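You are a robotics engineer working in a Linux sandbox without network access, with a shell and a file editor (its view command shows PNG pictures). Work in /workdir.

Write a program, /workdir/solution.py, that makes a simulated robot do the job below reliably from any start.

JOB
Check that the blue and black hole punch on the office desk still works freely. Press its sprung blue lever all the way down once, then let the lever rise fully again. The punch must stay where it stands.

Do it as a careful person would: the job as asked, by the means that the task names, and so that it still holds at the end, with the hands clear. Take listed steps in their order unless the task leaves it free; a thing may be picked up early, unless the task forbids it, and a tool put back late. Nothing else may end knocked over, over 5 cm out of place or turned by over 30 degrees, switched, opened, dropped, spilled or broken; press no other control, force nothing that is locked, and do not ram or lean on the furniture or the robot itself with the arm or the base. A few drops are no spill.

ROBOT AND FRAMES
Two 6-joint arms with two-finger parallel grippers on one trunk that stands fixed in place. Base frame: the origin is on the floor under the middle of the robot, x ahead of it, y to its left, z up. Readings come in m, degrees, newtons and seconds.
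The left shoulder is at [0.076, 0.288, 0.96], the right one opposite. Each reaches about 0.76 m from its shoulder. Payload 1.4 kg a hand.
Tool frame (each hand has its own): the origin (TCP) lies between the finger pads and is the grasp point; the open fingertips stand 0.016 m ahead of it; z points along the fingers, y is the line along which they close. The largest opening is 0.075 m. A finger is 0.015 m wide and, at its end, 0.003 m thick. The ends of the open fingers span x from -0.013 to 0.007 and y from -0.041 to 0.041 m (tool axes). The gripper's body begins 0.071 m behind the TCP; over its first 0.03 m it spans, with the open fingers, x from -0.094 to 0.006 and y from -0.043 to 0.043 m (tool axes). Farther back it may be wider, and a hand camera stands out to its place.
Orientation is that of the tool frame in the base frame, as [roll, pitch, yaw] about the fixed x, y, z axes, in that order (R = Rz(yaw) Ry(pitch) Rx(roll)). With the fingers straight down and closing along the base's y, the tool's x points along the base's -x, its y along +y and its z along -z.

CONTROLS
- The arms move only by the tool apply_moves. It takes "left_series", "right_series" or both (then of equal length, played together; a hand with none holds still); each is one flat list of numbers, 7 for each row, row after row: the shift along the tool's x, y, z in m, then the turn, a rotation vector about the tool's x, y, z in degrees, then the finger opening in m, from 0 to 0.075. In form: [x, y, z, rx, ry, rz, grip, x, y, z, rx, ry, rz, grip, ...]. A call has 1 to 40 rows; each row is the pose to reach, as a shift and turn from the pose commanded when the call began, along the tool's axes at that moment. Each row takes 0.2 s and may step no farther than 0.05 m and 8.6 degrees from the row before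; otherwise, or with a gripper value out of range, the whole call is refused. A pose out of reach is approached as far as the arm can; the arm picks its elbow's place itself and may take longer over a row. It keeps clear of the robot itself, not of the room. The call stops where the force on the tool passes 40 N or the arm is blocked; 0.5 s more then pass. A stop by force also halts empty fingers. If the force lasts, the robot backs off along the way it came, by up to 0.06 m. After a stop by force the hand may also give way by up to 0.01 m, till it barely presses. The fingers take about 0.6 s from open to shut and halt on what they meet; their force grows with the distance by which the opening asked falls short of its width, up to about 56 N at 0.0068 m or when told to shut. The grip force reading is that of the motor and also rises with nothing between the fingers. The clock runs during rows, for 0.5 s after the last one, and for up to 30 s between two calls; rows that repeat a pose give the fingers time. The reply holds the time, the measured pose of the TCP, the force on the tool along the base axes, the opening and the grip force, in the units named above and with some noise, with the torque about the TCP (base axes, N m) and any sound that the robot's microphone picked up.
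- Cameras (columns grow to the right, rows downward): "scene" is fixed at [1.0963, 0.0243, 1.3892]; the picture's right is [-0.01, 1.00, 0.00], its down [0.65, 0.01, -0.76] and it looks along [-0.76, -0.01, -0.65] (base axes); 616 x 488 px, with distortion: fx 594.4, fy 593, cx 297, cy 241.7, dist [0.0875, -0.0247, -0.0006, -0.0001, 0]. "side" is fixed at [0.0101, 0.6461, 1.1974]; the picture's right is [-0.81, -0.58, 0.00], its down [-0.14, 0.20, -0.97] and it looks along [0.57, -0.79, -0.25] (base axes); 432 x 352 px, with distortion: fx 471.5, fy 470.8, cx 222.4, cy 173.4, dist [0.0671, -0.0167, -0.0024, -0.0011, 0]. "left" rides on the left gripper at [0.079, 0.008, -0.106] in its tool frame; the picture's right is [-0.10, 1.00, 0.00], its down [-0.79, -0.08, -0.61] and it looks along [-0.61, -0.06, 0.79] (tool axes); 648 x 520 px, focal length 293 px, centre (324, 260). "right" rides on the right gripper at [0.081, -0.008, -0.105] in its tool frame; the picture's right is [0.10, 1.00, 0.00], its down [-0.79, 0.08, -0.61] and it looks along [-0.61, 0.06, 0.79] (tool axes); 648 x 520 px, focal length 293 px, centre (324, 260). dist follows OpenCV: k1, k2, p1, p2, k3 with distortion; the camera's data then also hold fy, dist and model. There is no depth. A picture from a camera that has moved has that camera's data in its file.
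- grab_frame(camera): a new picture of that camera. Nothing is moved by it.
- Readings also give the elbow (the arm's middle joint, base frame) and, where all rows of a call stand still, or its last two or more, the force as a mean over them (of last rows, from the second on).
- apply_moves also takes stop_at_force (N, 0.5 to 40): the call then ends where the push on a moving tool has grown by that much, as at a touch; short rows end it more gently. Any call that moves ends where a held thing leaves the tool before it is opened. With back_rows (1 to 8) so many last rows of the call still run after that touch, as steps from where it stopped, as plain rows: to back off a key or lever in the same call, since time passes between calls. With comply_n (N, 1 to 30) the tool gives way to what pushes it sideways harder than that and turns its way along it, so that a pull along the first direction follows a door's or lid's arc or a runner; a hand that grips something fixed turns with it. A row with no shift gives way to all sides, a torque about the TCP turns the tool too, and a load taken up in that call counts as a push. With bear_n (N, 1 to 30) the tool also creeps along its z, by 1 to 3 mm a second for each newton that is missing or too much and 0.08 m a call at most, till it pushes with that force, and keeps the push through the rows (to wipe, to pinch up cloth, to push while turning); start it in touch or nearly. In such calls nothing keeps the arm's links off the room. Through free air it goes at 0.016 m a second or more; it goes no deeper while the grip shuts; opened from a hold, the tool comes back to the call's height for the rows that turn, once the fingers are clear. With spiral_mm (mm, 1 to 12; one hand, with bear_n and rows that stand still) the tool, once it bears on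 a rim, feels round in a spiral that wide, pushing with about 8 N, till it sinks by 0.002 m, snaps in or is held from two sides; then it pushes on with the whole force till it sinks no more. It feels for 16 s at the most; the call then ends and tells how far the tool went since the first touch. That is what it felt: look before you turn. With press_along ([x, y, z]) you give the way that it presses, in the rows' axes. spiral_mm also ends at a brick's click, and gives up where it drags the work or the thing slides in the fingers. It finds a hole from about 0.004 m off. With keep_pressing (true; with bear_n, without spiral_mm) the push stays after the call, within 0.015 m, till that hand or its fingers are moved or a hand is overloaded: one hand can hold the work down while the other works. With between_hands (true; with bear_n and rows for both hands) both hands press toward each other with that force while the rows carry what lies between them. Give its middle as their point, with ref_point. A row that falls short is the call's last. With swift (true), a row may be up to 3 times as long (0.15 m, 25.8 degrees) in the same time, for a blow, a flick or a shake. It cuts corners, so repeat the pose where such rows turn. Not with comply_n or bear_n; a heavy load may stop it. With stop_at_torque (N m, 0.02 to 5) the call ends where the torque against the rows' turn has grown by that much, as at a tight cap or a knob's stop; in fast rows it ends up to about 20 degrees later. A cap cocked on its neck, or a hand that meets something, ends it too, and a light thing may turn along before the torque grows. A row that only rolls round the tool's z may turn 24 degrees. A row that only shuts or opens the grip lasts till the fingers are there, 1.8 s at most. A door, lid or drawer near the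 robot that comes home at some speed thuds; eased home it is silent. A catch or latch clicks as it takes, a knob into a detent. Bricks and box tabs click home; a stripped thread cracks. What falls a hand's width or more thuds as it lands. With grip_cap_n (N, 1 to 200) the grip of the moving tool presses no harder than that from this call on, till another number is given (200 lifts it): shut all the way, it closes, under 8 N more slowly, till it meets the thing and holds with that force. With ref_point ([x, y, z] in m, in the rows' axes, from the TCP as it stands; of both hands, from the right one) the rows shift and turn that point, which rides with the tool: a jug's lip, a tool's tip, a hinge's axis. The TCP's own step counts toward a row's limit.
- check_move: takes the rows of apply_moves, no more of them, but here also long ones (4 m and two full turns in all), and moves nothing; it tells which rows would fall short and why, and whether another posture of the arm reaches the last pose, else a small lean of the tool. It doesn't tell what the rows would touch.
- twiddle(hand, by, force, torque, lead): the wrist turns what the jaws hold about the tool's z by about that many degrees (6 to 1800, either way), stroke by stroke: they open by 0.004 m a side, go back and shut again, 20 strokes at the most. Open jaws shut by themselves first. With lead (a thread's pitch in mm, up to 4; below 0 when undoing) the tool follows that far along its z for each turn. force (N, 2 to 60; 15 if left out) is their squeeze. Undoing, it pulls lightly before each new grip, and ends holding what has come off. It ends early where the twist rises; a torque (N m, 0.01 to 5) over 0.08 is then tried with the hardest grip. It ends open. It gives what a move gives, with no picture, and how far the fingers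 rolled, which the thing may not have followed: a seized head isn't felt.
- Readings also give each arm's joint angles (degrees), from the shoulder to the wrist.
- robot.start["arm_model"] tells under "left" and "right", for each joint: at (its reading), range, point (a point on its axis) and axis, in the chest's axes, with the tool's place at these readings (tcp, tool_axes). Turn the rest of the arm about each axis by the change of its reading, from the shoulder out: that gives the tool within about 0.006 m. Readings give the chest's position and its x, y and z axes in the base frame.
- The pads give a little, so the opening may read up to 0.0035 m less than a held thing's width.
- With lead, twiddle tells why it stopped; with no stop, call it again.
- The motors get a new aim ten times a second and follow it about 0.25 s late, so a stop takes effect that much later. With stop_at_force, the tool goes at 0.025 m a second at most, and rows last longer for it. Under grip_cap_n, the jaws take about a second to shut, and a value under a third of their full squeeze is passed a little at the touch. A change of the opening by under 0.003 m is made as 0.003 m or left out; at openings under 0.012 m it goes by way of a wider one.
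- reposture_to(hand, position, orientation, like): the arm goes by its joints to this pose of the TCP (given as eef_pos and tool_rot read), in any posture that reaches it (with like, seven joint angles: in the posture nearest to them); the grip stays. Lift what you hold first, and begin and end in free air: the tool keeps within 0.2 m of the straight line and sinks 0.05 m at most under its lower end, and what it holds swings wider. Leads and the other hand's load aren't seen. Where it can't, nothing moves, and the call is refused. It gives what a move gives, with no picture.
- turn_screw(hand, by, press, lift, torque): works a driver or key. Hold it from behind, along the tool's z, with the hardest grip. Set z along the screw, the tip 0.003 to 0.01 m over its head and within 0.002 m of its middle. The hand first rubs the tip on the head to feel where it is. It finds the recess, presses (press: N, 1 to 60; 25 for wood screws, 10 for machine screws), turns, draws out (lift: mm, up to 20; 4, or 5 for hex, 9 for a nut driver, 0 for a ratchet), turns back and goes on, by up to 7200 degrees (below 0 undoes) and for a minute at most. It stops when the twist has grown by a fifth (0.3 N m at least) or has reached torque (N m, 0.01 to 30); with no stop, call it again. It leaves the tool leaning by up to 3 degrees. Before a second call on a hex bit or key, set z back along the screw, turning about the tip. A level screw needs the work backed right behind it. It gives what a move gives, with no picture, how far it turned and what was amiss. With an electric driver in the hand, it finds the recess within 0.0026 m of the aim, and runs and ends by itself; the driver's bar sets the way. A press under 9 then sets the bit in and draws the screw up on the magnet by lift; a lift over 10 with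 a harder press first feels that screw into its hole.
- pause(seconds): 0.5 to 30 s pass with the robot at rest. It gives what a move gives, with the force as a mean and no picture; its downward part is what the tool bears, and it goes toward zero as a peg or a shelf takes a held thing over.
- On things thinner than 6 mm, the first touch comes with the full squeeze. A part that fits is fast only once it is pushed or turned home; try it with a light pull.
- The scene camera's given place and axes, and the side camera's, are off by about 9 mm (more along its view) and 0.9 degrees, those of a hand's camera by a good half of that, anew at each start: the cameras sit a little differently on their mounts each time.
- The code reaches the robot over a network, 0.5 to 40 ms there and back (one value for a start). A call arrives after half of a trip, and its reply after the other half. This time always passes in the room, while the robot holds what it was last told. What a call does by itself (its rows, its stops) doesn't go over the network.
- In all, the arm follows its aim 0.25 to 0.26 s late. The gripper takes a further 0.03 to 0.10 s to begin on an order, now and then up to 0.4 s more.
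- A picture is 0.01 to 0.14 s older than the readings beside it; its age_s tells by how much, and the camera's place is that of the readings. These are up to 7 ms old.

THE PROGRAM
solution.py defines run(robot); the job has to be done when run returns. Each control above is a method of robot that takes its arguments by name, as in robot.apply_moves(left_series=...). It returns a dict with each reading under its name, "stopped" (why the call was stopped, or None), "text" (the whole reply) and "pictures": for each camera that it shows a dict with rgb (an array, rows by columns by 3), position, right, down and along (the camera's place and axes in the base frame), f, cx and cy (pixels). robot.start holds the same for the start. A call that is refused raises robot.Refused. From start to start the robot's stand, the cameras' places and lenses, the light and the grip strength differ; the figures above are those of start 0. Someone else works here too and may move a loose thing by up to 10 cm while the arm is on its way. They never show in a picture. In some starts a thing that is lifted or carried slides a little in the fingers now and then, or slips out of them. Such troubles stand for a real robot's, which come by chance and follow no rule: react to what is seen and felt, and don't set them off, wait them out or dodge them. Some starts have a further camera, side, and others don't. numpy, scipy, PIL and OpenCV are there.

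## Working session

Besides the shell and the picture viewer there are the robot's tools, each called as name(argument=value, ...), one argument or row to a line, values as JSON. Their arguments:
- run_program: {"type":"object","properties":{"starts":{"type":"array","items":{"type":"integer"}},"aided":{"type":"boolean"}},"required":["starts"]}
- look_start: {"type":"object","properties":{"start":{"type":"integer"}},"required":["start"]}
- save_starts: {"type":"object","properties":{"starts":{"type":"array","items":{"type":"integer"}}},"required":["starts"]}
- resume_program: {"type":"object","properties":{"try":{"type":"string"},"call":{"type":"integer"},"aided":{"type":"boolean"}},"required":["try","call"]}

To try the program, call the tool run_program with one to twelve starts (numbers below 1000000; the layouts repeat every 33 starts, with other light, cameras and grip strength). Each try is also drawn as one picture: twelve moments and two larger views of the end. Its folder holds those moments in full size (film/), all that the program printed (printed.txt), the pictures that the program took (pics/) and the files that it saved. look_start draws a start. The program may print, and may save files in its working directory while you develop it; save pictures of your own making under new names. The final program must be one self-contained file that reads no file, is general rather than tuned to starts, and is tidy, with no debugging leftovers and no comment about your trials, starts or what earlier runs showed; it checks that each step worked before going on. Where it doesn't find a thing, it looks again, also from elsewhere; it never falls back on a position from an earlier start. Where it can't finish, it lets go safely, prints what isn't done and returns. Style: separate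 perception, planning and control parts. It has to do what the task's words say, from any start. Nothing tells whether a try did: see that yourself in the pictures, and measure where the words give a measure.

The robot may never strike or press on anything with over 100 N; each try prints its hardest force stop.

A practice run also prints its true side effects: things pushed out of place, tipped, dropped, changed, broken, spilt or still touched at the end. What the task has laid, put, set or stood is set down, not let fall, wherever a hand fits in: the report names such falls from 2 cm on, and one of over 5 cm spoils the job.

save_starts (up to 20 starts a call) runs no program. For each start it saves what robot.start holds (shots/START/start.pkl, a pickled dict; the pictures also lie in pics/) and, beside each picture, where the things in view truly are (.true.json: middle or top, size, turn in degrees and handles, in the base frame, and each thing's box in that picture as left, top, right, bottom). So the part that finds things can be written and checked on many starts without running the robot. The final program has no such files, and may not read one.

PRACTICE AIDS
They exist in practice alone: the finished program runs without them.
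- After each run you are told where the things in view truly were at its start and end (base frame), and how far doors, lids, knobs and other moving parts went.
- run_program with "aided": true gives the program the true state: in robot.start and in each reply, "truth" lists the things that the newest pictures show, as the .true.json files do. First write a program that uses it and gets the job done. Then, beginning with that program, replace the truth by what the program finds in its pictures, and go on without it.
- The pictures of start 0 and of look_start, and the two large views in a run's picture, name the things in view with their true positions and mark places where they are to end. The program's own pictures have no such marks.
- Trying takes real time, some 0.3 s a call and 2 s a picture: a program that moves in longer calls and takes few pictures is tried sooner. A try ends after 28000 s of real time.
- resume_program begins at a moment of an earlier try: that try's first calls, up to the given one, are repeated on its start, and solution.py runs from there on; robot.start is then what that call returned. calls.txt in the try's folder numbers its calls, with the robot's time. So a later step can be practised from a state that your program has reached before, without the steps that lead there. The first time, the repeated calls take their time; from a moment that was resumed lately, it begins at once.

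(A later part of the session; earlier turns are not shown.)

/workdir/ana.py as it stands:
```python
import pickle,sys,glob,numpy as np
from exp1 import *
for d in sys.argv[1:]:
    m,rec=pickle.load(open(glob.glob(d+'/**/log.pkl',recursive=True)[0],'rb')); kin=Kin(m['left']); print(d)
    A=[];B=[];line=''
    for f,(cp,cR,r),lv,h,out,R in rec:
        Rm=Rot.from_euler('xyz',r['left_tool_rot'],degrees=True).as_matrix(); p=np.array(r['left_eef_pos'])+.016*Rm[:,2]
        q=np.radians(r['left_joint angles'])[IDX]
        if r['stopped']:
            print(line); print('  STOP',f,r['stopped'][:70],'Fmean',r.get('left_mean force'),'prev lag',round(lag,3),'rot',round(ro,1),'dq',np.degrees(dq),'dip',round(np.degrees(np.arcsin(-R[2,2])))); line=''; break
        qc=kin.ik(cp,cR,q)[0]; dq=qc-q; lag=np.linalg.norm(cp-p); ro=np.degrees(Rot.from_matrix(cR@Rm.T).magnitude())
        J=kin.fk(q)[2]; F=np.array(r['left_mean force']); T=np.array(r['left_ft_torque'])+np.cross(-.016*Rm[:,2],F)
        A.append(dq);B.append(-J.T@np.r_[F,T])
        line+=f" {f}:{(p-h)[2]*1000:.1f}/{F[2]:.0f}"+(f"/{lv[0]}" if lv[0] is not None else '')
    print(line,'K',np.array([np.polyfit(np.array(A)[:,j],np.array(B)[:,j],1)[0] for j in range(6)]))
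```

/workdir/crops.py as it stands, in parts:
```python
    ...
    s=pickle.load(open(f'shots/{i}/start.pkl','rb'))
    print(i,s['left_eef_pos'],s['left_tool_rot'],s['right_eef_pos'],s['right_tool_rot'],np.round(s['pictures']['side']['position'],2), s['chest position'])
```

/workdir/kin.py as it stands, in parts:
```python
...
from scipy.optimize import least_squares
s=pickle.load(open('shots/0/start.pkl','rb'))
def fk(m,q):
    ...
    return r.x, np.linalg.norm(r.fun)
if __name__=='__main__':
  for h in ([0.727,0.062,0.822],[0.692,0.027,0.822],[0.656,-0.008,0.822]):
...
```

run_program(
  starts=[1,2,3,4,6,9],
  aided=true,
)

```text
start 1: the program ran to its end; ended at 36 s after 28 calls; force stops 0; side effects: none; picture: runs/005_start1/film.png
truly, at the start (base frame, m): hole punch lever middle [0.675, 0.011, 0.808], turned to -0.0 degrees (shut 0.0, open 16.0); safe ok key middle [0.283, 0.512, 1.016], slid to -0.0 (shut 0.0, open 0.003); safe nine key middle [0.283, 0.512, 1.044], slid to -0.0 (shut 0.0, open 0.003); safe six key middle [0.283, 0.512, 1.072], slid to -0.0 (shut 0.0, open 0.003); safe three key middle [0.283, 0.512, 1.1], slid to -0.0 (shut 0.0, open 0.003); safe zero key middle [0.263, 0.532, 1.016], slid to -0.0 (shut 0.0, open 0.003); safe eight key middle [0.263, 0.532, 1.044], slid to -0.0 (shut 0.0, open 0.003); safe five key middle [0.263, 0.532, 1.072], slid to -0.0 (shut 0.0, open 0.003); safe two key middle [0.263, 0.532, 1.1], slid to -0.0 (shut 0.0, open 0.003); safe clear key middle [0.243, 0.552, 1.016], slid to -0.0 (shut 0.0, open 0.003); safe seven key middle [0.243, 0.552, 1.044], slid to -0.0 (shut 0.0, open 0.003); safe four key middle [0.243, 0.552, 1.072], slid to -0.0 (shut 0.0, open 0.003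); safe one key middle [0.243, 0.552, 1.1], slid to -0.0 (shut 0.0, open 0.003)
truly, at the end (base frame, m): hole punch lever middle [0.676, 0.011, 0.808], turned to -0.0 degrees (shut 0.0, open 16.0); hole punch middle [0.683, 0.018, 0.769], turned -45.0 degrees; office badge middle [0.895, -0.165, 0.75], turned -45.0 degrees
truly, parts that move: hole punch lever turns from 0 (shut) to 16 (open) degrees: -0 at the start, -0 to 16 on the way, -0 at the end; safe ok key slides from 0 (shut) to 3 (open) mm: -0 at the start, -0 to -0 on the way, -0 at the end; safe nine key slides from 0 (shut) to 3 (open) mm: -0 at the start, -0 to -0 on the way, -0 at the end; safe six key slides from 0 (shut) to 3 (open) mm: -0 at the start, -0 to -0 on the way, -0 at the end; safe three key slides from 0 (shut) to 3 (open) mm: -0 at the start, -0 to -0 on the way, -0 at the end; safe zero key slides from 0 (shut) to 3 (open) mm: -0 at the start, -0 to -0 on the way, -0 at the end; safe eight key slides from 0 (shut) to 3 (open) mm: -0 at the start, -0 to -0 on the way, -0 at the end; safe five key slides from 0 (shut) to 3 (open) mm: -0 at the start, -0 to -0 on the way, -0 at the end

start 2: the program ran to its end; ended at 34 s after 26 calls; force stops 0; side effects: none; picture: runs/005_start2/film.png
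truly, at the start (base frame, m): hole punch lever middle [0.71, 0.046, 0.808], turned to -0.0 degrees (shut 0.0, open 16.0); safe ok key middle [0.318, 0.547, 1.016], slid to -0.0 (shut 0.0, open 0.003); safe nine key middle [0.318, 0.547, 1.044], slid to -0.0 (shut 0.0, open 0.003); safe six key middle [0.318, 0.547, 1.072], slid to -0.0 (shut 0.0, open 0.003); safe three key middle [0.318, 0.547, 1.1], slid to -0.0 (shut 0.0, open 0.003); safe zero key middle [0.299, 0.567, 1.016], slid to -0.0 (shut 0.0, open 0.003); safe eight key middle [0.299, 0.567, 1.044], slid to -0.0 (shut 0.0, open 0.003); safe five key middle [0.299, 0.567, 1.072], slid to -0.0 (shut 0.0, open 0.003); safe two key middle [0.299, 0.567, 1.1], slid to -0.0 (shut 0.0, open 0.003); safe clear key middle [0.279, 0.587, 1.016], slid to -0.0 (shut 0.0, open 0.003); safe seven key middle [0.279, 0.587, 1.044], slid to -0.0 (shut 0.0, open 0.003); safe four key middle [0.279, 0.587, 1.072], slid to -0.0 (shut 0.0, open 0.003); safe one key middle [0.279, 0.587, 1.1], slid to -0.0 (shut 0.0, open 0.003)
truly, at the end (base frame, m): hole punch lever middle [0.71, 0.046, 0.808], turned to -0.0 degrees (shut 0.0, open 16.0); hole punch middle [0.718, 0.053, 0.769], turned -45.0 degrees; office badge middle [0.931, -0.13, 0.75], turned -45.0 degrees
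truly, parts that move: hole punch lever turns from 0 (shut) to 16 (open) degrees: -0 at the start, -0 to 16 on the way, -0 at the end; safe ok key slides from 0 (shut) to 3 (open) mm: -0 at the start, -0 to -0 on the way, -0 at the end; safe nine key slides from 0 (shut) to 3 (open) mm: -0 at the start, -0 to -0 on the way, -0 at the end; safe six key slides from 0 (shut) to 3 (open) mm: -0 at the start, -0 to -0 on the way, -0 at the end; safe three key slides from 0 (shut) to 3 (open) mm: -0 at the start, -0 to -0 on the way, -0 at the end; safe zero key slides from 0 (shut) to 3 (open) mm: -0 at the start, -0 to -0 on the way, -0 at the end; safe eight key slides from 0 (shut) to 3 (open) mm: -0 at the start, -0 to -0 on the way, -0 at the end; safe five key slides from 0 (shut) to 3 (open) mm: -0 at the start, -0 to -0 on the way, -0 at the end

start 3: the program ran to its end; ended at 31 s after 24 calls; force stops 0; side effects: office punch lever is still touched; picture: runs/005_start3/film.png
truly, at the start (base frame, m): hole punch lever middle [0.746, 0.081, 0.808], turned to -0.0 degrees (shut 0.0, open 16.0)
truly, at the end (base frame, m): hole punch lever middle [0.746, 0.082, 0.808], turned to 0.0 degrees (shut 0.0, open 16.0); hole punch middle [0.753, 0.089, 0.769], turned -45.0 degrees; office badge middle [0.966, -0.094, 0.75], turned -45.0 degrees
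truly, parts that move: hole punch lever turns from 0 (shut) to 16 (open) degrees: -0 at the start, -0 to 16 on the way, 0 at the end

start 4: the program ran to its end; ended at 36 s after 28 calls; force stops 0; side effects: office punch lever is still touched; picture: runs/005_start4/film.png
truly, at the start (base frame, m): hole punch lever middle [0.675, 0.011, 0.808], turned to -0.0 degrees (shut 0.0, open 16.0)
truly, at the end (base frame, m): hole punch lever middle [0.675, 0.011, 0.808], turned to -0.0 degrees (shut 0.0, open 16.0); hole punch middle [0.683, 0.018, 0.769], turned -45.0 degrees; office badge middle [0.895, -0.165, 0.75], turned -45.0 degrees
truly, parts that move: hole punch lever turns from 0 (shut) to 16 (open) degrees: -0 at the start, -0 to 16 on the way, -0 at the end

start 6: the program ran to its end; ended at 32 s after 24 calls; force stops 0; side effects: none; picture: runs/005_start6/film.png
truly, at the start (base frame, m): hole punch lever middle [0.746, 0.081, 0.808], turned to -0.0 degrees (shut 0.0, open 16.0)
truly, at the end (base frame, m): hole punch lever middle [0.747, 0.082, 0.808], turned to -0.0 degrees (shut 0.0, open 16.0); hole punch middle [0.754, 0.089, 0.769], turned -45.0 degrees; office badge middle [0.966, -0.095, 0.75], turned -45.0 degrees
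truly, parts that move: hole punch lever turns from 0 (shut) to 16 (open) degrees: -0 at the start, -0 to 16 on the way, -0 at the end

start 9: the program ran to its end; ended at 33 s after 25 calls; force stops 0; side effects: none; picture: runs/005_start9/film.png
truly, at the start (base frame, m): hole punch lever middle [0.746, 0.081, 0.808], turned to -0.0 degrees (shut 0.0, open 16.0)
truly, at the end (base frame, m): hole punch lever middle [0.746, 0.081, 0.808], turned to -0.0 degrees (shut 0.0, open 16.0); hole punch middle [0.754, 0.089, 0.769], turned -45.0 degrees; office badge middle [0.966, -0.095, 0.75], turned -45.0 degrees
truly, parts that move: hole punch lever turns from 0 (shut) to 16 (open) degrees: -0 at the start, -0 to 16 on the way, -0 at the end
```

```bash
cd /workdir; python3 ana.py runs/005_start*
```

```text
runs/005_start1
 2:-4.4/2 4:-8.5/6 6:-13.2/8 8:-19.1/10/9.5 10:-24.6/12/12.8 12:-30.0/14/15.9 14:-31.3/18/16.0 16:-32.1/20/16.0 18:-34.3/23/16.0 19:-35.6/24 20:-38.6/24 21:-42.0/25 22:-42.6/27
  STOP 23 stopped in row 4 (left hand): the arm was blocked (hand on something o Fmean [-6.67, 2.83, 28.49] prev lag 0.243 rot 35.4 dq [-0.6 12.   5.5 17.3 -6.1  3.3] dip 49
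 K [58.3 76.6 75.3  9.1 10.1  9. ]
runs/005_start2
 2:6.9/3 4:4.9/5 6:0.7/7 8:-3.9/9/5.2 10:-10.3/11/8.7 12:-14.0/14/10.8 14:-17.3/16/12.7 16:-19.7/18/13.7 18:-24.4/20/15.0 19:-26.2/22 20:-27.7/23
  STOP 21 stopped in row 4 (left hand): the arm was blocked; the commanded pose  Fmean [-4.64, 1.38, 23.68] prev lag 0.245 rot 36.0 dq [-0.1 10.4  6.5 18.6 -4.5  3.7] dip 44
 K [-50.1  86.7  80.7  13.   10.2  12.1]
runs/005_start3
 2:23.4/1 4:19.7/4 6:14.4/6 8:8.3/9/7.6 10:2.1/11/10.8 12:-4.1/14/14.3 14:-8.3/16/16.0 16:-11.3/19/16.0 18:-14.8/22/16.0
  STOP 19 stopped in row 4 (left hand): the arm was blocked (hand on something o Fmean [-0.03, -1.2, 22.84] prev lag 0.241 rot 34.3 dq [-0.5  9.8  6.3 17.9 -3.1  3.1] dip 38
 K [134.6  83.   91.8  13.2  10.5  13.9]
runs/005_start4
 2:9.0/2 4:5.2/5 6:1.1/7 8:-4.7/9/8.5 10:-10.8/11/11.8 12:-15.2/14/14.3 14:-18.0/17/16.0 16:-19.2/19/16.0 18:-22.6/22/16.0 19:-23.3/24 20:-24.4/24 21:-30.1/24 22:-31.4/26
  STOP 23 stopped in row 4 (left hand): the arm was blocked; the commanded pose  Fmean [-7.12, 3.46, 27.6] prev lag 0.248 rot 36.6 dq [-0.3 11.6  6.6 17.8 -5.1  3.7] dip 49
 K [140.   84.   87.7  12.8   9.1  11.9]
runs/005_start6
 2:-13.3/2 4:-17.9/6 6:-24.2/8 8:-31.4/10/10.8 10:-38.9/13/14.6 12:-42.0/15/16.0 14:-42.8/18/16.0 16:-44.3/18/16.0 18:-47.2/21/16.0
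  STOP 19 stopped in row 4 (left hand): the arm was blocked (hand on something o Fmean [-9.59, 2.98, 23.03] prev lag 0.241 rot 34.7 dq [-0.3  9.7  5.3 19.3 -4.9  3.8] dip 38
 K [84.1 81.  77.   9.2  8.3  8.9]
runs/005_start9
 2:1.9/4 4:0.4/4 6:-4.1/7 8:-9.9/9/6.8 10:-16.3/10/10.0 12:-20.2/13/11.9 14:-25.6/15/15.0 16:-29.3/18/16.0 18:-31.6/21/16.0 19:-32.4/22
  STOP 20 stopped in row 4 (left hand): the arm was blocked (hand on something o Fmean [-7.9, 2.33, 23.42] prev lag 0.252 rot 36.3 dq [-0.1 10.3  6.  19.7 -4.1  3.8] dip 38
 K [71.4 83.7 79.5 11.5  9.3 10.8]
```

```bash
cd /workdir; cat runs/004_start0/pics/006_left.json; echo; cat > shapefit.py <<'E'
import cv2, json, glob, numpy as np, pickle
from scipy.spatial.transform import Rotation as Rot
from scipy.optimize import least_squares
from scipy.ndimage import map_coordinates
S0=dict(bu0=-.048,bu1=.050,bv=.0575,bh=.014,br=.008,ku0=-.043,ku1=-.005,kv=.052,kh=.038,kr=.003,
        lu0=-.032,lw0=.036,lu1=.05,lw1=.078,bow=.006,lt=.004,lv=.05,lv1=.05,nose=.003,crown=.001)
PIV=np.array([-.0286,0,.034])
def shape(S,ang):
    a=np.radians([0,30,60,90]); ring=[]
    for su,sv,u in ((1,1,S['bu1']),(1,-1,S['bu1']),(-1,1,S['bu0']),(-1,-1,S['bu0'])):
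        for t in a: ring.append([u+su*S['br']*(np.cos(t)-1),sv*(S['bv']+S['br']*(np.sin(t)-1))])
    base=np.array([[u,v,w] for u,v in ring for w in (0.001,S['bh'])])
    r=S['kr']
    block=np.array([[u+su*r*e[0],sv*(S['kv']-r*e[1]),w] for u,su in((S['ku0'],1),(S['ku1'],-1)) for sv in(1,-1) for w,e in ((S['bh'],(1,0)),(S['bh'],(0,1)),(S['kh']-r,(1,0)),(S['kh']-r,(0,1)),(S['kh'],(1,1)))])
    secs=[]
    for t in np.linspace(0,1,7):
        sec=[]
        for s in (-1,-.5,0,.5,1):
            u=S['lu0']+t*(S['lu1']-S['lu0']-S['nose']*s*s); w=S['lw0']+t*(S['lw1']-S['lw0'])+4*S['bow']*t*(1-t)-S['crown']*s*s
            v=s*(S['lv']+t*(S['lv1']-S['lv']))
            sec+=[[u,v,w],[u,v,w-S['lt']]]
        secs.append(Rot.from_rotvec([0,ang,0]).apply(np.array(sec)-PIV)+PIV)
    return [base,block]+[np.vstack(secs[i:i+2]) for i in range(6)]
def load(path):
    c=json.load(open(path[:-4]+'.json')); c['rgb']=cv2.imread(path)[:,:,::-1]; return c
def proj(c,P):
    x=(P-c['position'])@np.array([c['right'],c['down'],c['along']]).T; a,b=x[:,0]/x[:,2],x[:,1]/x[:,2]
    k1,k2,p1,p2,k3=c.get('dist',[0]*5); r=a*a+b*b; g=1+k1*r+k2*r*r
    return np.c_[c['f']*(a*g+2*p1*a*b+p2*(r+2*a*a))+c['cx'],c.get('fy',c['f'])*(b*g+p1*(r+2*b*b)+2*p2*a*b)+c['cy']]
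def place(x,P): return Rot.from_rotvec([x[3],x[4],0]).apply(Rot.from_rotvec([0,0,x[5]]).apply(P))+x[:3]
def edges(c,S,x,R):
    pcs=shape(S,x[6]); px=[proj(c,place(x,p)) for p in pcs]; H,W=c['rgb'].shape[:2]
    hulls=[cv2.convexHull(p.astype(np.float32),returnPoints=False)[:,0] for p in px]
    M=np.zeros((H*2,W*2),np.uint8)
    for p,h in list(zip(px,hulls))[1:]: cv2.fillConvexPoly(M,np.round((p[h]*2+.5)*16).astype(np.int32),1,shift=4)
    im=cv2.GaussianBlur(c['rgb'].astype(np.float32),(0,0),.7); feats=(-np.sqrt(im.mean(2))*12,im[...,2]-im[...,0])
    out=[]; o=0
    for k,(p,h) in enumerate(zip(px,hulls)):
        cen=p.mean(0)
        for i,j in zip(h,np.roll(h,-1)):
            d=p[j]-p[i]; L=np.linalg.norm(d)
            if L<1.5: continue
            n=np.array([d[1],-d[0]])/L; n*=np.sign(n@(p[i]-cen)); m=int(np.ceil(L/4))
            for t in (np.arange(m)+.5)/m:
                q=p[i]+t*d; z=q+n*1.5
                if not(R+2<q[0]<W-R-2 and R+2<q[1]<H-R-2) or M[int(z[1]*2+1),int(z[0]*2+1)]: continue
                z=q-n*3
                if k==0 and M[int(z[1]*2+1),int(z[0]*2+1)]: continue
                if c['hand'] and q[1]>200+max(0,abs(q[0]-324)-25)*1.2 : continue
                s=np.arange(-R,R+.1,.5); pr=map_coordinates(feats[k>0],[q[1]+s*n[1],q[0]+s*n[0]],order=1); g=pr[:-2]-pr[2:]
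                b=np.argmax(g*np.exp(-(s[1:-1]/R)**2))
                if g[b]<4 or b in(0,len(g)-1): continue
                w=np.clip(g[max(0,b-2):b+3],0,None)**2; e=(w*s[1:-1][max(0,b-2):b+3]).sum()/w.sum()
                out.append([o+i,o+j,t,*(q+e*n),*n])
        o+=len(p)
    return np.array(out)
def res(c,V,x,E):
    V=place(x,V); P=V[E[:,0].astype(int)]*(1-E[:,2:3])+V[E[:,1].astype(int)]*E[:,2:3]
    return ((proj(c,P)-E[:,3:5])*E[:,5:7]).sum(1)
def draw(c,S,x,size=400):
    im=(255*(c['rgb'][:,:,::-1]/255.)**.7).astype(np.uint8); px=[proj(c,place(x,p)) for p in shape(S,x[6])]
    a=np.clip(np.vstack(px),0,im.shape[1::-1]); cen=(a.max(0)+a.min(0))/2; k=size/(np.ptp(a,axis=0).max()*1.15)
    A=np.array([[k,0,size/2-k*cen[0]],[0,k,size/2-k*cen[1]]]); im=cv2.warpAffine(im,A,(size,size),flags=cv2.INTER_CUBIC)
    Ms=[np.zeros((size,size),np.uint8) for _ in range(3)]
    for i,p in enumerate(px): cv2.fillConvexPoly(Ms[min(i,2)],np.round(cv2.convexHull((p*k+A[:,2]).astype(np.float32))).astype(np.int32),1)
    for M,col in zip(Ms,((0,0,255),(0,255,0),(0,255,255))): cv2.drawContours(im,cv2.findContours(M,0,1)[0],-1,col,1)
    return im
if __name__=='__main__':
    paths=[f'shots/{i}/pics/000_scene.png' for i in (0,1,2,9,10,13,14,15,17,23,24,26,27,29)]+[f'shots/{i}/pics/000_side.png' for i in (1,2,4,5,7,10,11,12,14,16,18,24)]
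    paths+=[f'runs/{r}/pics/{n}_left.png' for r in ('004_start0','005_start1','005_start2','005_start4','005_start6','005_start9') for n in ('002','006')]
    items=[]
    for p in paths:
        st=int(p.split('/')[1].split('start')[-1]); c=load(p); c['hand']='left' in p
        t=[t for t in json.load(open(f'shots/{st}/pics/000_scene.true.json'))['things'] if t['name']=='hole punch lever'][0]
        x0=np.array([t['pivot'][0]-.0202,t['pivot'][1]-.0202,.75,0,0,np.radians(225),0]); x=x0.copy()
        im=c['rgb'].astype(float); bl=((im[...,2]-im[...,0])/(im[...,2]+im[...,0]+20)>.2)&(im[...,2]-im[...,1]>im[...,1]-im[...,0])
        n,lab,stt,cen=cv2.connectedComponentsWithStats(cv2.morphologyEx(bl.astype(np.uint8),cv2.MORPH_OPEN,np.ones((5,5))))
        pc=proj(c,place(x,np.array([[0.005,0,.053]])))[0]; ok=[k for k in range(1,n) if stt[k,4]>500]; k=min(ok,key=lambda k:np.linalg.norm(cen[k]-pc))
        if stt[k,1]>0 and stt[k,1]+stt[k,3]<im.shape[0]:
            d=(cen[k]-pc)/c['f']*((x[:3]-c['position'])@c['along']); x[:3]+=d[0]*np.array(c['right'])+d[1]*np.array(c['down'])
        sig=np.array([.03,.03,.03,.06,.06,.06]) if c['hand'] else np.array([.008,.008,.008,.01,.01,.01])
        items.append([c,x,x0,sig])
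    S=dict(S0); keys=list(S)
    for it,R in enumerate([14,14,10,10,8,8,6,6,5,4,4,3,3,3]):
        Es=[edges(c,S,x,R*(1.6 if c['hand'] else 1)) for c,x,_,_ in items]
        for rep in range(3):
            V=np.vstack(shape(S,0)); dV=[np.vstack(shape({**S,k:S[k]+1e-5},0)) for k in keys]
            N=len(keys)+6*len(items); Hh=np.zeros((N,N)); g=np.zeros(N); rms=[]
            for m,((c,x,x0,sig),E) in enumerate(zip(items,Es)):
                r=res(c,V,x,E); J=np.array([(res(c,v,x,E)-r)/1e-5 for v in dV]+[(res(c,V,x+1e-5*np.eye(7)[i],E)-r)/1e-5 for i in range(6)]).T
                w=.2/(1+(r/(R/4))**2); ii=np.r_[:len(keys),len(keys)+6*m+np.arange(6)]
                Hh[np.ix_(ii,ii)]+=J.T@(J*w[:,None]); g[ii]+=J.T@(w*r); jj=ii[-6:]; Hh[jj,jj]+=1/sig**2; g[jj]+=(x-x0)[:6]/sig**2; rms.append(np.median(abs(r)))
            kk=np.arange(len(keys)); ss=1e-5 if it<2 else .004; Hh[kk,kk]+=1/ss**2; g[kk]+=np.array([S[k]-S0[k] for k in keys])/ss**2
            d=-np.linalg.solve(Hh,g)
            for i,k in enumerate(keys): S[k]+=d[i]
            for m,I in enumerate(items): I[1][:6]+=d[len(keys)+6*m:][:6]
    print({k:round(float(v),4) for k,v in S.items()}); print(np.round(rms,2)); print(np.mean([I[1]-I[2] for I in items if not I[0]['hand']],0).round(4))
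    for c,x,x0,_ in items[-12:]: print(((x-x0)[:3]*1000).round(),np.degrees((x-x0)[3:6]).round(1))
    T=[draw(items[i][0],S,items[i][1]) for i in (0,3,5,11,12,14,15,16,26,27,29,35)]
    cv2.imwrite('pics/a.png',np.vstack([np.hstack(T[i:i+4]) for i in (0,4,8)])); pickle.dump(S,open('S.pkl','wb'))
E
time python3 shapefit.py
```

```text
{"position": [0.6655, 0.1654, 0.9432], "right": [0.5378, -0.2914, 0.7911], "down": [-0.7644, -0.5645, 0.3117], "along": [0.3557, -0.7724, -0.5263], "f": 292.7, "cx": 324.0, "cy": 260.0, "age_s": 0.093}
{'bu0': -0.051, 'bu1': 0.052, 'bv': 0.0562, 'bh': 0.0176, 'br': 0.0075, 'ku0': -0.0431, 'ku1': -0.0001, 'kv': 0.0507, 'kh': 0.0381, 'kr': 0.0016, 'lu0': -0.0409, 'lw0': 0.0314, 'lu1': 0.0492, 'lw1': 0.0716, 'bow': 0.0096, 'lt': 0.0045, 'lv': 0.0532, 'lv1': 0.0531, 'nose': 0.0041, 'crown': 0.0002}
[0.45 0.52 0.09 0.2  0.14 0.26 0.08 0.11 0.09 0.37 0.16 0.4  0.23 0.12
 0.1  0.4  0.07 0.15 0.17 0.13 0.13 0.38 0.29 0.08 0.14 0.13 0.22 0.28
 0.23 0.31 0.22 0.52 0.21 0.26 0.24 0.42 0.22 0.25]
[-0.0005  0.0017  0.0013 -0.0003 -0.0005  0.0003  0.    ]
[-3.  0. -3.] [-1.2  1.7  3.5]
[-4. -3. -3.] [-2.   1.7  3.3]
[ -4.  10. -12.] [3.2 2.3 1.2]
[ -1.   2. -10.] [2.7 0.7 1.1]
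[10. 12. 11.] [ 3.3 -0.9  0.3]
[7. 6. 8.] [ 1.5 -3.3  0.6]
[ 7. -7.  2.] [ 0.4 -1.   1.3]
[ 3. -9.  1.] [ 0.3 -1.7  1.2]
[ -5.  11. -35.] [-0.   6.3  3.2]
[  1.   3. -26.] [3.7 8.  4.3]
[-3. -1. -1.] [1.2 1.7 0.7]
[-2. -1.  1.] [-0.5  0.5  0.1]
real	0m12.780s
user	0m12.579s
sys	0m0.228s
```

View /workdir/pics/a.png

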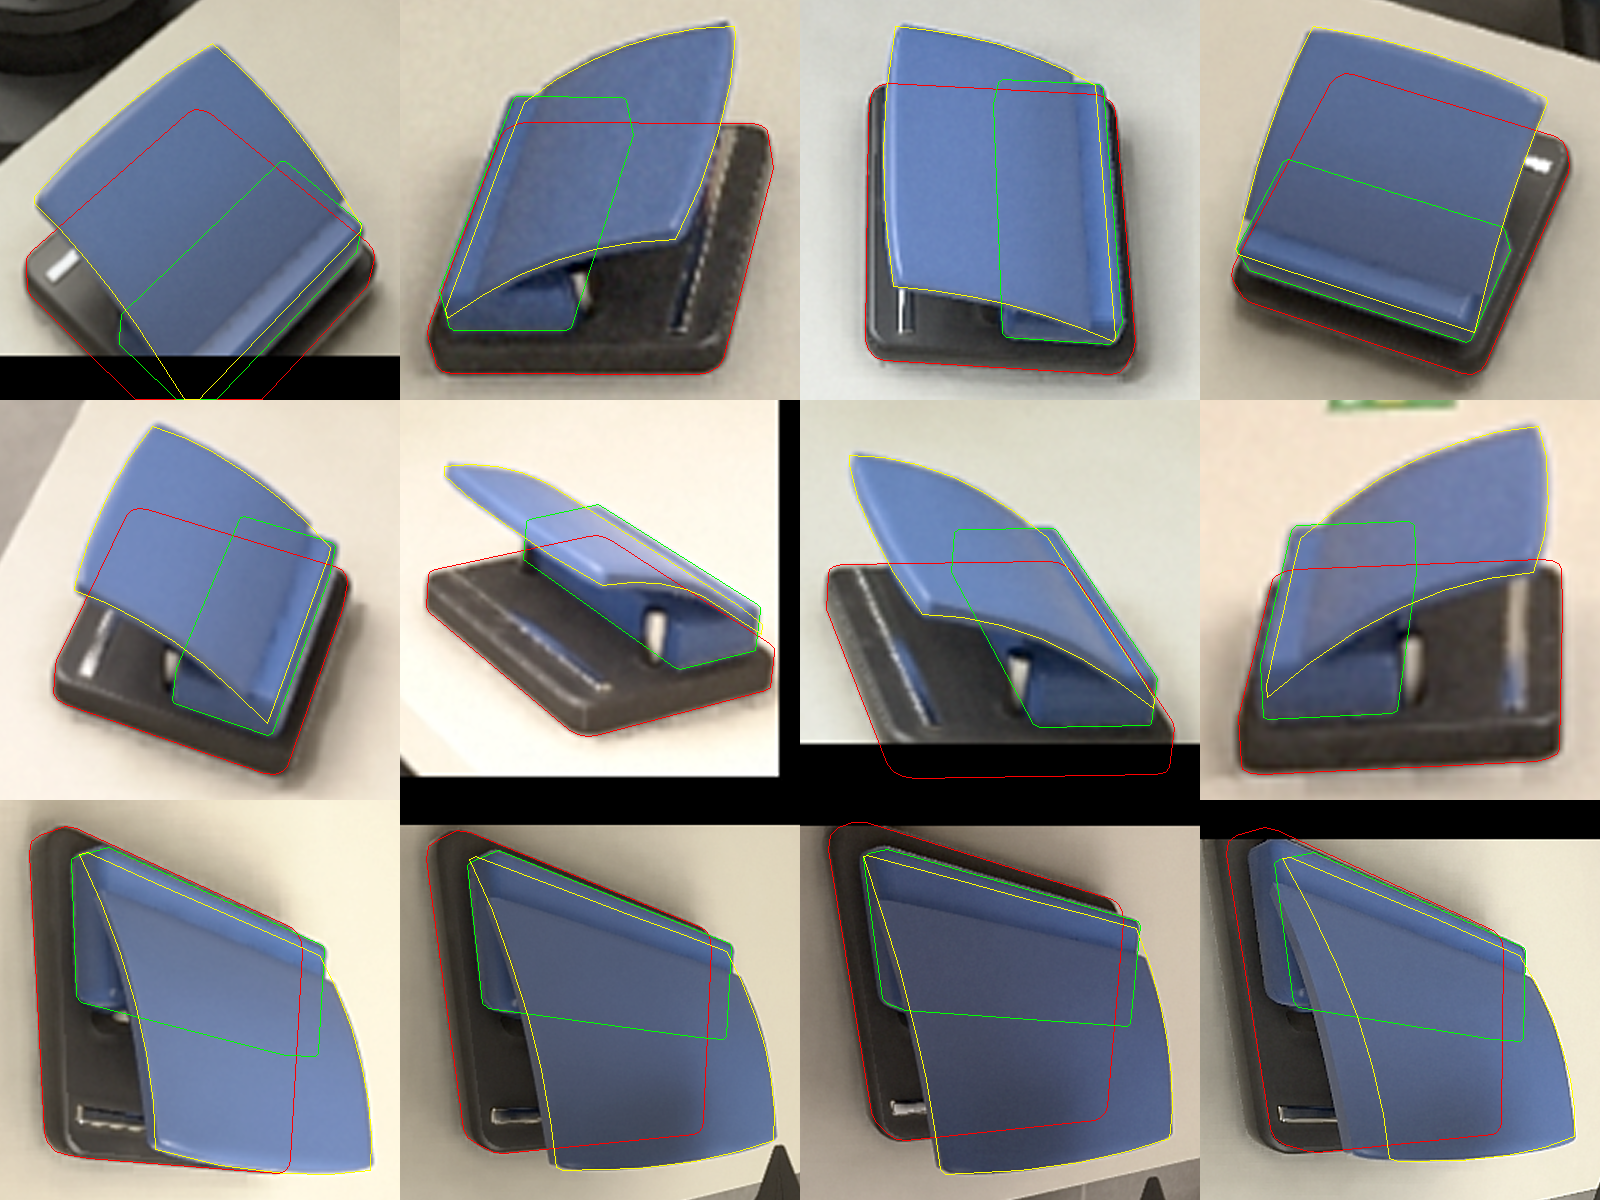

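```bash
cd /workdir; cat > core.py <<'E'
"""Press the lever of the hole punch all the way down once and let it rise again.

Perception fits a solid model of the punch to its outline in a picture. Planning picks the arm
and the tool's slant. Control winds up the soft joints so that the closed fingertips push
straight down, while the hand's camera watches the lever's angle.
"""
from dataclasses import dataclass

import cv2
import numpy as np
from scipy.ndimage import map_coordinates
from scipy.optimize import least_squares
from scipy.spatial.transform import Rotation

UP = np.array([0.0, 0.0, 1.0])
TIP_AHEAD = 0.016  # m from the TCP to the fingertips


def turn(rotation_vector):
    return Rotation.from_rotvec(rotation_vector).as_matrix()


class Trouble(Exception):
    """A step did not work; the text says why."""


# ---------------------------------------------------------------------------------------------
# Perception
#
# The punch's own frame has its origin under the middle of the base, u toward the raised end of
# the lever, v along the hinge and w up.
# ---------------------------------------------------------------------------------------------

HINGE = np.array([-0.0286, 0.0, 0.034])
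LEVER_BACK, LEVER_FRONT, LEVER_HALF_WIDTH = -0.0415, 0.050, 0.054
LEVER_TRAVEL = np.radians(16.0)
DESK_HEIGHT, DESK_HEIGHT_SPREAD = 0.75, 0.04  # of office desks in general
FINGER_APEX = np.array([0.007, 0.0, TIP_AHEAD])  # the corner of the shut fingers that the camera sees


def lever_top(u):
    """Height of the raised lever's arched top."""
    t = (u - LEVER_BACK) / (LEVER_FRONT - LEVER_BACK)
    return 0.0319 + 0.0408 * t + 0.039 * t * (1 - t)


def swing(points, angle):
    """Points of the lever after it has been pressed down by the angle."""
    return (points - HINGE) @ turn([0, angle, 0]).T + HINGE


def punch_solids():
    """Corners of the convex solids: the black base, the blue hinge block and the lever's slices."""
    signs, arc = (1, -1), np.radians([0, 30, 60, 90])
    base = [[su * (0.0447 + 0.0076 * np.cos(a)), sv * (0.0495 + 0.0076 * np.sin(a)), w]
            for su in signs for sv in signs for a in arc for w in (0.001, 0.0179)]
    block = [[-0.022 + su * 0.0213, sv * 0.051, w] for su in signs for sv in signs for w in (0.0179, 0.0383)]
    ribs = []
    for t in np.linspace(0, 1, 7):
        u = LEVER_BACK + t * (LEVER_FRONT - LEVER_BACK)
        ribs.append([[u - 0.004 * t * s * s, s * LEVER_HALF_WIDTH, lever_top(u) - depth]
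                     for s in (-1, -0.5, 0, 0.5, 1) for depth in (0, 0.0046)])
    solids = [base, block] + [a + b for a, b in zip(ribs, ribs[1:])]
    ends = np.cumsum([0] + [len(solid) for solid in solids])
    return np.vstack(solids), [np.arange(a, b) for a, b in zip(ends, ends[1:])]


CORNERS, SOLIDS = punch_solids()


@dataclass
class Punch:
    """Where a picture shows the punch: x, y, z, tilt about x and y, yaw and the lever's angle."""
    state: np.ndarray
    score: float = 0.0

    @property
    def origin(self):
        return self.state[:3]

    @property
    def axes(self):
        return turn([self.state[3], self.state[4], 0]) @ turn(self.state[5] * UP)

    @property
    def angle(self):
        return self.state[6]

    def corners(self):
        local = CORNERS.copy()
        local[SOLIDS[2][0]:] = swing(local[SOLIDS[2][0]:], self.angle)
        return local @ self.axes.T + self.origin

    def lever_point(self, u):
        return self.axes @ swing(np.array([u, 0.0, lever_top(u)]), self.angle) + self.origin

    def on_lever(self, point):
        """A point's place along the lever, across it and over its top."""
        u, v, w = swing(self.axes.T @ (point - self.origin), -self.angle)
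        return np.array([u, v, w - lever_top(u)])


def fill_hulls(shape, point_sets, scale=1.0):
    mask = np.zeros(shape, np.uint8)
    for points in point_sets:
        fine = np.clip((points + 0.5) * scale - 0.5, -4000, 4000) * 16
        cv2.fillConvexPoly(mask, cv2.convexHull(fine.round().astype(np.int32)), 1, shift=4)
    return mask


class View:
    """A picture, its camera and the images that the fit reads."""

    def __init__(self, picture, tilt_spread=np.radians(1.0)):
        self.position = np.array(picture["position"], float)
        self.axes = np.array([picture[name] for name in ("right", "down", "along")], float)
        self.focal = np.array([picture["f"], picture.get("fy", picture["f"])])
        self.centre = np.array([picture["cx"], picture["cy"]])
        self.dist = np.array(picture.get("dist", np.zeros(5)), float)
        self.tilt_spread = tilt_spread
        self.rgb = cv2.GaussianBlur(np.asarray(picture["rgb"], np.float32), (0, 0), 0.7)
        self.shape = self.rgb.shape[:2]
        self.blueness = self.rgb[..., 2] - self.rgb[..., 0]
        self.darkness = -12 * np.sqrt(self.rgb.mean(axis=2))
        self.visible = np.ones(self.shape, bool)

    def project(self, points):
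        local = (np.atleast_2d(points) - self.position) @ self.axes.T
        x, y = np.clip(local[:, :2] / np.maximum(local[:, 2:], 0.01), -6, 6).T
        k1, k2, p1, p2, k3 = self.dist
        r = np.minimum(x * x + y * y, 1.5)
        gain = 1 + r * (k1 + r * (k2 + r * k3))
        bent = np.c_[x * gain + 2 * p1 * x * y + p2 * (r + 2 * x * x), y * gain + 2 * p2 * x * y + p1 * (r + 2 * y * y)]
        return bent * self.focal + self.centre

    def ray(self, pixel):
        direction = np.append((pixel - self.centre) / self.focal, 1.0) @ self.axes
        return direction / np.linalg.norm(direction)

    def blue(self, purity=0.4):
        """Mask of blue pixels; a higher purity leaves out greenish blues."""
        red, green, blue = cv2.split(cv2.GaussianBlur(self.rgb, (0, 0), 1.0))
        return (blue - red > 0.14 * (blue + red + 20)) & (blue - green > purity * (blue - red)) & self.visible


class HandCamera:
    """Gives views from a hand with shut fingers, with the camera's mount corrected by the fingertips."""

    def __init__(self):
        self.brightest = None
        self.shift = None

    def view(self, picture, tcp, tool):
        view = View(picture, tilt_spread=np.radians(4.0))
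        apex = tcp + tool @ FINGER_APEX
        self.brightest = view.rgb[..., 2] if self.brightest is None else np.maximum(self.brightest, view.rgb[..., 2])
        expected = view.project(apex)[0]
        seen = self.find_apex(expected)
        if seen is not None:
            depth = (apex - view.position) @ view.axes[2]
            self.shift = (expected - seen) / view.focal * depth
        if self.shift is not None:
            view.position += self.shift @ view.axes[:2]
        fingers = [[0.008, y, 0.017] for y in (-0.004, 0.004)]
        fingers += [[x, y, -0.055] for x in (0.007, -0.05) for y in (-0.03, 0.03)]
        body = [[x, y, z] for x in (0.0, -0.09) for y in (-0.052, 0.052) for z in (-0.05, -0.1)]
        hulls = [view.project(np.array(part) @ tool.T + tcp) for part in (fingers, body)]
        margin = 9 if self.shift is not None else 31
        view.visible = cv2.dilate(fill_hulls(view.shape, hulls), np.ones((margin, margin))) == 0
        return view

    def find_apex(self, expected):
        """Top of the wedge that is dark in every picture so far, or None if it is not plain to see."""
        left, top = np.round(expected - [45, 40]).astype(int)
        window = self.brightest[top:top + 110, left:left + 91]
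        finger = np.percentile(window[-15:, 25:-25], 50)
        behind = np.percentile(window[:60], 15)
        if behind < 1.3 * finger + 5:
            return None
        dark = (window < (finger + behind) / 2).astype(np.uint8)
        _, labels = cv2.connectedComponents(cv2.morphologyEx(dark, cv2.MORPH_OPEN, np.ones((3, 3))))
        rows, columns = np.nonzero((labels > 0) & np.isin(labels, labels[-1, 30:-30]))
        if not len(rows) or not 8 < rows.min() < 75 or np.ptp(columns[rows < rows.min() + 12]) > 22:
            return None
        return np.array([left + columns[rows < rows.min() + 4].mean(), top + rows.min() - 0.5])


def outline(view, punch):
    """Samples on the model's outline: two corners, the share between them, the normal, and whether blue."""
    pixels = view.project(punch.corners())
    samples = []
    for number, solid in enumerate(SOLIDS):
        ring = solid[cv2.convexHull(pixels[solid].astype(np.float32), returnPoints=False)[:, 0]]
        for a, b in zip(ring, np.roll(ring, -1)):
            side = pixels[b] - pixels[a]
            length = np.hypot(*side)
            if 1.5 < length < 2000:
                normal = np.array([side[1], -side[0]]) / length
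                count = int(np.ceil(length / 4))
                samples += [[a, b, (k + 0.5) / count, *normal, number > 0] for k in range(count)]
    samples = np.array(samples, float).reshape(-1, 6)
    points, normals = along_edges(pixels, samples), samples[:, 3:5]
    blue = fill_hulls(np.multiply(view.shape, 2), [pixels[solid] for solid in SOLIDS[1:]], 2)
    covered = read(blue, 2 * (points + 1.5 * normals) + 0.5) > 0
    covered |= (samples[:, 5] == 0) & (read(blue, 2 * (points - 3 * normals) + 0.5) > 0)
    in_sight = (read(view.visible, points + 3 * normals) > 0) & (read(view.visible, points - 3 * normals) > 0)
    return samples[in_sight & ~covered]


def along_edges(pixels, samples):
    share = samples[:, 2:3]
    return pixels[samples[:, 0].astype(int)] * (1 - share) + pixels[samples[:, 1].astype(int)] * share


def read(mask, points):
    return map_coordinates(mask.view(np.uint8), points.T[::-1], order=0)


def edge_offsets(view, points, samples, reach):
    """How far along each normal the picture's edge lies (px); NaN where there is none."""
    steps = np.arange(-reach - 1, reach + 1.1, 0.5)
    where = np.moveaxis(points[:, None] + steps[:, None] * samples[:, None, 3:5], 2, 0)[::-1]
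    blue, dark = (map_coordinates(image, where, order=1, mode="nearest") for image in (view.blueness, view.darkness))
    profile = np.where(samples[:, 5:] > 0, blue, dark)
    drop, steps = np.maximum(profile[:, :-2] - profile[:, 2:], 0), steps[1:-1]
    best = np.argmax(drop * np.exp(-(steps / (1.3 * reach)) ** 2), axis=1)
    weights = drop ** 2 * (np.abs(np.arange(len(steps)) - best[:, None]) <= 2) + 1e-9
    found = (drop[np.arange(len(best)), best] > 3) & (best > 0) & (best < len(steps) - 1)
    return np.where(found, weights @ steps / weights.sum(axis=1), np.nan)


def refine(view, punch, free_lever=False, wide=True):
    """Move the model onto the picture's edges and score the match from 0 to 1."""
    state = punch.state.copy()
    size = np.ptp(view.project(punch.corners()), axis=0).mean()
    prior = np.array([*state[:2], DESK_HEIGHT, 0, 0, *state[5:]])
    spread = np.array([1, 1, DESK_HEIGHT_SPREAD, view.tilt_spread, view.tilt_spread, 1, 0.3 if free_lever else 1e-5])
    for reach in np.geomspace(np.clip(size * (0.09 if wide else 0.04), 4, 28), 3, 7):
        samples = outline(view, Punch(state))
        points = along_edges(view.project(Punch(state).corners()), samples)
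        offsets = edge_offsets(view, points, samples, reach)
        found = ~np.isnan(offsets)
        if found.sum() < 20:
            return Punch(state)
        samples, points, offsets = samples[found], points[found], offsets[found]

        def misfit(trial):
            moved = along_edges(view.project(Punch(trial).corners()), samples) - points
            return (moved * samples[:, 3:5]).sum(axis=1) - offsets

        slopes = np.array([(misfit(state + 1e-5 * unit) + offsets) / 1e-5 for unit in np.eye(7)]).T
        for _ in range(3):
            error = misfit(state)
            weights = 0.15 / (1 + (error / (reach / 3)) ** 2)
            normal = slopes.T @ (slopes * weights[:, None]) + np.diag(spread ** -2.0)
            state = state - np.linalg.solve(normal, slopes.T @ (weights * error) + (state - prior) / spread ** 2)
    return Punch(state, match_score(view, Punch(state)))


def match_score(view, punch):
    """Share of the blue and the black outline that lies on edges, times the share of blue within."""
    pixels = view.project(punch.corners())
    samples = outline(view, punch)
    blue = samples[:, 5] > 0
    inside = (fill_hulls(view.shape, [pixels[solid] for solid in SOLIDS[1:]]) > 0) & view.visible
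    if blue.sum() < 25 or inside.sum() < 400:
        return 0.0
    tolerance = np.clip(np.sqrt(inside.sum()) / 80, 0.9, 2.0)
    hit = np.abs(edge_offsets(view, along_edges(pixels, samples), samples, 4)) < tolerance
    black_share = hit[~blue].sum() / max((~blue).sum(), 8)
    return (0.7 * hit[blue].mean() + 0.3 * black_share) * view.blue()[inside].mean()


def blue_patches(view):
    """The larger blue patches, at half size; each is cut out at several purities."""
    patches = []
    for purity in (0.66, 0.58, 0.45):
        mask = cv2.morphologyEx(view.blue(purity).astype(np.uint8), cv2.MORPH_OPEN, np.ones((3, 3)))
        count, labels, stats, _ = cv2.connectedComponentsWithStats(mask[::2, ::2])
        for label in sorted(range(1, count), key=lambda k: -stats[k, cv2.CC_STAT_AREA])[:4]:
            patch = labels == label
            if patch.sum() > 100 and all((patch & p).sum() < 0.9 * (patch | p).sum() for p in patches):
                patches.append(patch)
    return patches


def cover_patch(view, patch, yaw):
    """The punch with this yaw, placed to cover the patch; its score is the overlap."""
    def area_and_ray(mask):
        moments = cv2.moments(mask.astype(np.uint8))
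        return moments["m00"], view.ray(2 * np.array([moments["m10"], moments["m01"]]) / max(moments["m00"], 1))

    area, ray = area_and_ray(patch)
    aim, distance = ray, view.focal[0] * 0.045 / np.sqrt(area)
    for _ in range(5):
        punch = Punch(np.r_[view.position + distance * aim - 0.05 * UP, 0, 0, yaw, 0])
        pixels = view.project(punch.corners())
        drawn = fill_hulls(patch.shape, [pixels[solid] for solid in SOLIDS[1:]], 0.5) > 0
        drawn &= view.visible[::2, ::2]
        if not drawn.any():
            return punch
        drawn_area, drawn_ray = area_and_ray(drawn)
        aim = aim + ray - drawn_ray
        distance *= np.clip(np.sqrt(drawn_area / area), 0.7, 1.4)
    return Punch(punch.state, (drawn & patch).sum() / (drawn | patch).sum())


def at_desk_height(punch):
    return abs(punch.origin[2] - DESK_HEIGHT) < 4 * DESK_HEIGHT_SPREAD


def find_punch(view, least_score=0.7):
    """Search the whole picture for the punch with its lever up; None if it is not there."""
    fits = []
    for patch in blue_patches(view):
        guesses = [cover_patch(view, patch, yaw) for yaw in np.radians(np.arange(0, 360, 20))]
        guesses = sorted((g for g in guesses if g.score > 0.6 and at_desk_height(g)), key=lambda g: -g.score)
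        fits += [refine(view, guess) for guess in guesses[:4]]
    if not fits:
        return None
    best = max(fits, key=lambda fit: fit.score)
    best = max(best, refine(view, best), key=lambda fit: fit.score)
    return best if best.score >= least_score and at_desk_height(best) else None


def follow_punch(view, last, expected_angle, least_score=0.6):
    """Fit the punch and its lever's angle again, starting from the last fit; None if it is lost."""
    fits = []
    for angle in expected_angle + np.radians([0, -3, 3]):
        rough = refine(view, Punch(np.append(last.state[:6], angle)), free_lever=True)
        fits.append(refine(view, rough, free_lever=True, wide=False))
    best = max(fits, key=lambda fit: fit.score)
    return best if best.score >= least_score else None
E
cat > dev.py <<'E'
import json, cv2, numpy as np, pickle, time, re
from core import *
def load(path):
    c=json.load(open(path[:-4]+'.json')); c['rgb']=cv2.imread(path)[:,:,::-1]; return c
def truth(st):
    t=[t for t in json.load(open(f'shots/{st%33}/pics/000_scene.true.json'))['things'] if t['name']=='hole punch lever'][0]
    return np.array([t['pivot'][0]-.0202,t['pivot'][1]-.0202,.75,0,0,np.radians(225),0])
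MOUNT={}
for hand in ('left','right'):
    s=pickle.load(open('shots/0/start.pkl','rb')); p=s['pictures'][hand]; R=Rotation.from_euler('xyz',s[hand+'_tool_rot'],degrees=True).as_matrix()
    MOUNT[hand]=(R.T@(p['position']-s[hand+'_eef_pos']),np.array([p['right'],p['down'],p['along']])@R)
def tool_of(c,hand='left'):
    t,A=MOUNT[hand]; R=np.array([c['right'],c['down'],c['along']]).T@A; return np.array(c['position'])-R@t,R
def draw(v,p,size=400,text='',zoom=True):
    im=(255*(v.rgb[:,:,::-1]/255.)**.7).astype(np.uint8)
    cv2.drawContours(im,cv2.findContours((~v.visible).astype(np.uint8),0,1)[0],-1,(255,0,255),1)
    if p is None: im=cv2.resize(im,(size,size))
    else:
        px=v.project(p.corners()); a=np.clip(px,0,im.shape[1::-1]); cen=(a.max(0)+a.min(0))/2; k=size/(np.ptp(a,axis=0).max()*1.15)
        A=np.array([[k,0,size/2-k*cen[0]],[0,k,size/2-k*cen[1]]]); im=cv2.warpAffine(im,A,(size,size),flags=cv2.INTER_CUBIC)
        s=outline(v,p)
        for q,b in zip(along_edges(px,s),s[:,5]): cv2.circle(im,tuple((q*k+A[:,2]).round().astype(int).tolist()),1,(0,255,255) if b else (0,0,255),-1)
    cv2.putText(im,text,(4,size-8),0,.55,(0,255,0),2); return im
def sheet(T,path='pics/a.png',n=4):
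    while len(T)%n: T.append(T[0]*0)
    cv2.imwrite(path,np.vstack([np.hstack(T[i:i+n]) for i in range(0,len(T),n)]))
def err(p,st):
    d=p.state-truth(st); d[5]=(d[5]+np.pi)%(2*np.pi)-np.pi; return f"{p.score:.2f} {(d[:3]*1000).round().astype(int)} {np.degrees(d[3:6]).round().astype(int)}"
E
cat > t1.py <<'E'
from dev import *
t=time.time()
for st in range(33):
    line=f'{st:2d}'
    for cam in ('scene','side'):
        v=View(load(f'shots/{st}/pics/000_{cam}.png')); p=find_punch(v,0)
        line+=f" | {err(p,st) if p else None!s:36}"
    print(line)
print((time.time()-t)/66)
E
python3 t1.py
```

```text
 0 | 0.82 [-18 -10  -3] [-1  0  0]        | 0.63 [ 43 -34 -11] [0 0 0]          
 1 | 0.82 [12  7  2] [0 0 0]              | 0.64 [ 4 25 -6] [ 0  0 -1]          
 2 | 0.92 [  4  -9 -15] [ 0  0 -1]        | 0.79 [-12  13 -14] [0 0 0]          
 3 | 0.95 [  6   2 -25] [ 0 -1 -2]        | 0.81 [39 -3  0] [0 0 1]             
 4 | 0.85 [-19   0  -7] [0 0 1]           | 0.82 [ 15  -1 -11] [0 0 0]          
 5 | 0.88 [-16  -8  -8] [0 0 1]           | 0.76 [-9 15  0] [0 0 0]             
 6 | 0.92 [ -4 -12 -24] [0 0 0]           | 0.75 [ 28 -25 -16] [ 0  0 -1]       
 7 | 0.84 [-14  15 -13] [0 0 0]           | 0.83 [-6 23 -8] [0 0 0]             
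 8 | 0.89 [ -9 -11  -4] [ 0  0 -1]        | 0.78 [-15  13 -12] [0 0 0]          
 9 | 0.88 [24 11  1] [0 0 2]              | 0.31 [51 22 17] [   0    0 -103]    
10 | 0.93 [ 0  4 -9] [0 0 0]              | 0.78 [-10   5  -9] [0 0 0]          
11 | 0.80 [-18  11 -24] [0 0 0]           | 0.66 [-3 16 -7] [0 0 0]             
12 | 0.77 [  2   2 -15] [0 0 0]           | None                                
13 | 0.96 [ 1 -8 15] [0 0 0]              | 0.95 [-16   5  -7] [0 0 0]          
14 | 0.81 [-17  10  -7] [0 0 0]           | 0.87 [-9 12 -7] [-1  0 -1]          
15 | 0.84 [ -1 -19 -27] [0 0 1]           | 0.72 [-3 12 -2] [-1  0  0]          
16 | 0.86 [  0   9 -11] [0 0 1]           | 0.83 [  5   5 -11] [0 0 0]          
17 | 0.94 [  9 -13 -11] [0 0 0]           | 0.68 [-23   9 -19] [0 0 0]          
18 | 0.78 [10 -2  0] [0 0 0]              | 0.83 [ -5  15 -12] [0 0 0]          
19 | 0.92 [ 0 -3  1] [ 0  0 -1]           | 0.82 [-23   8 -16] [0 0 0]          
20 | 0.75 [-35   5 -15] [0 0 0]           | 0.75 [-6  2 -6] [-1 -1  1]          
21 | 0.84 [ 16  -4 -15] [ 0  0 -1]        | 0.76 [-29   9 -18] [0 0 1]          
22 | 0.80 [-18  -5 -15] [0 0 0]           | 0.85 [ -2   6 -13] [ 0  0 -1]       
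23 | 0.93 [ -4 -10  -2] [0 0 1]           | 0.82 [-11   3  -8] [0 0 0]          
24 | 0.80 [ -9 -15 -15] [-1  0  1]        | 0.82 [  3   7 -13] [0 0 0]          
25 | 0.94 [ -1  -6 -26] [0 0 0]           | 0.80 [-9 22  2] [ 0  0 -1]          
26 | 0.75 [-25   8 -29] [0 1 1]           | 0.68 [ 2  0 -1] [0 0 1]             
27 | 0.90 [-4 14  4] [0 0 0]              | 0.51 [-4 -4 -5] [  0   0 180]       
28 | 0.75 [-18 -10 -20] [0 0 1]           | 0.87 [-12  14  -3] [0 0 0]          
29 | 0.71 [-19  16 -29] [0 0 0]           | 0.86 [-7 15 -5] [0 0 0]             
30 | 0.85 [-4  2  6] [ 0  0 -1]           | 0.73 [-9  7 -3] [0 0 0]             
31 | 0.87 [ 21  21 -19] [0 0 1]           | 0.90 [-11   5  -2] [-1  0  0]       
32 | 0.95 [-3  2  3] [0 0 0]              | 0.87 [-10  16  -2] [0 0 0]          
0.3524072314753677
```

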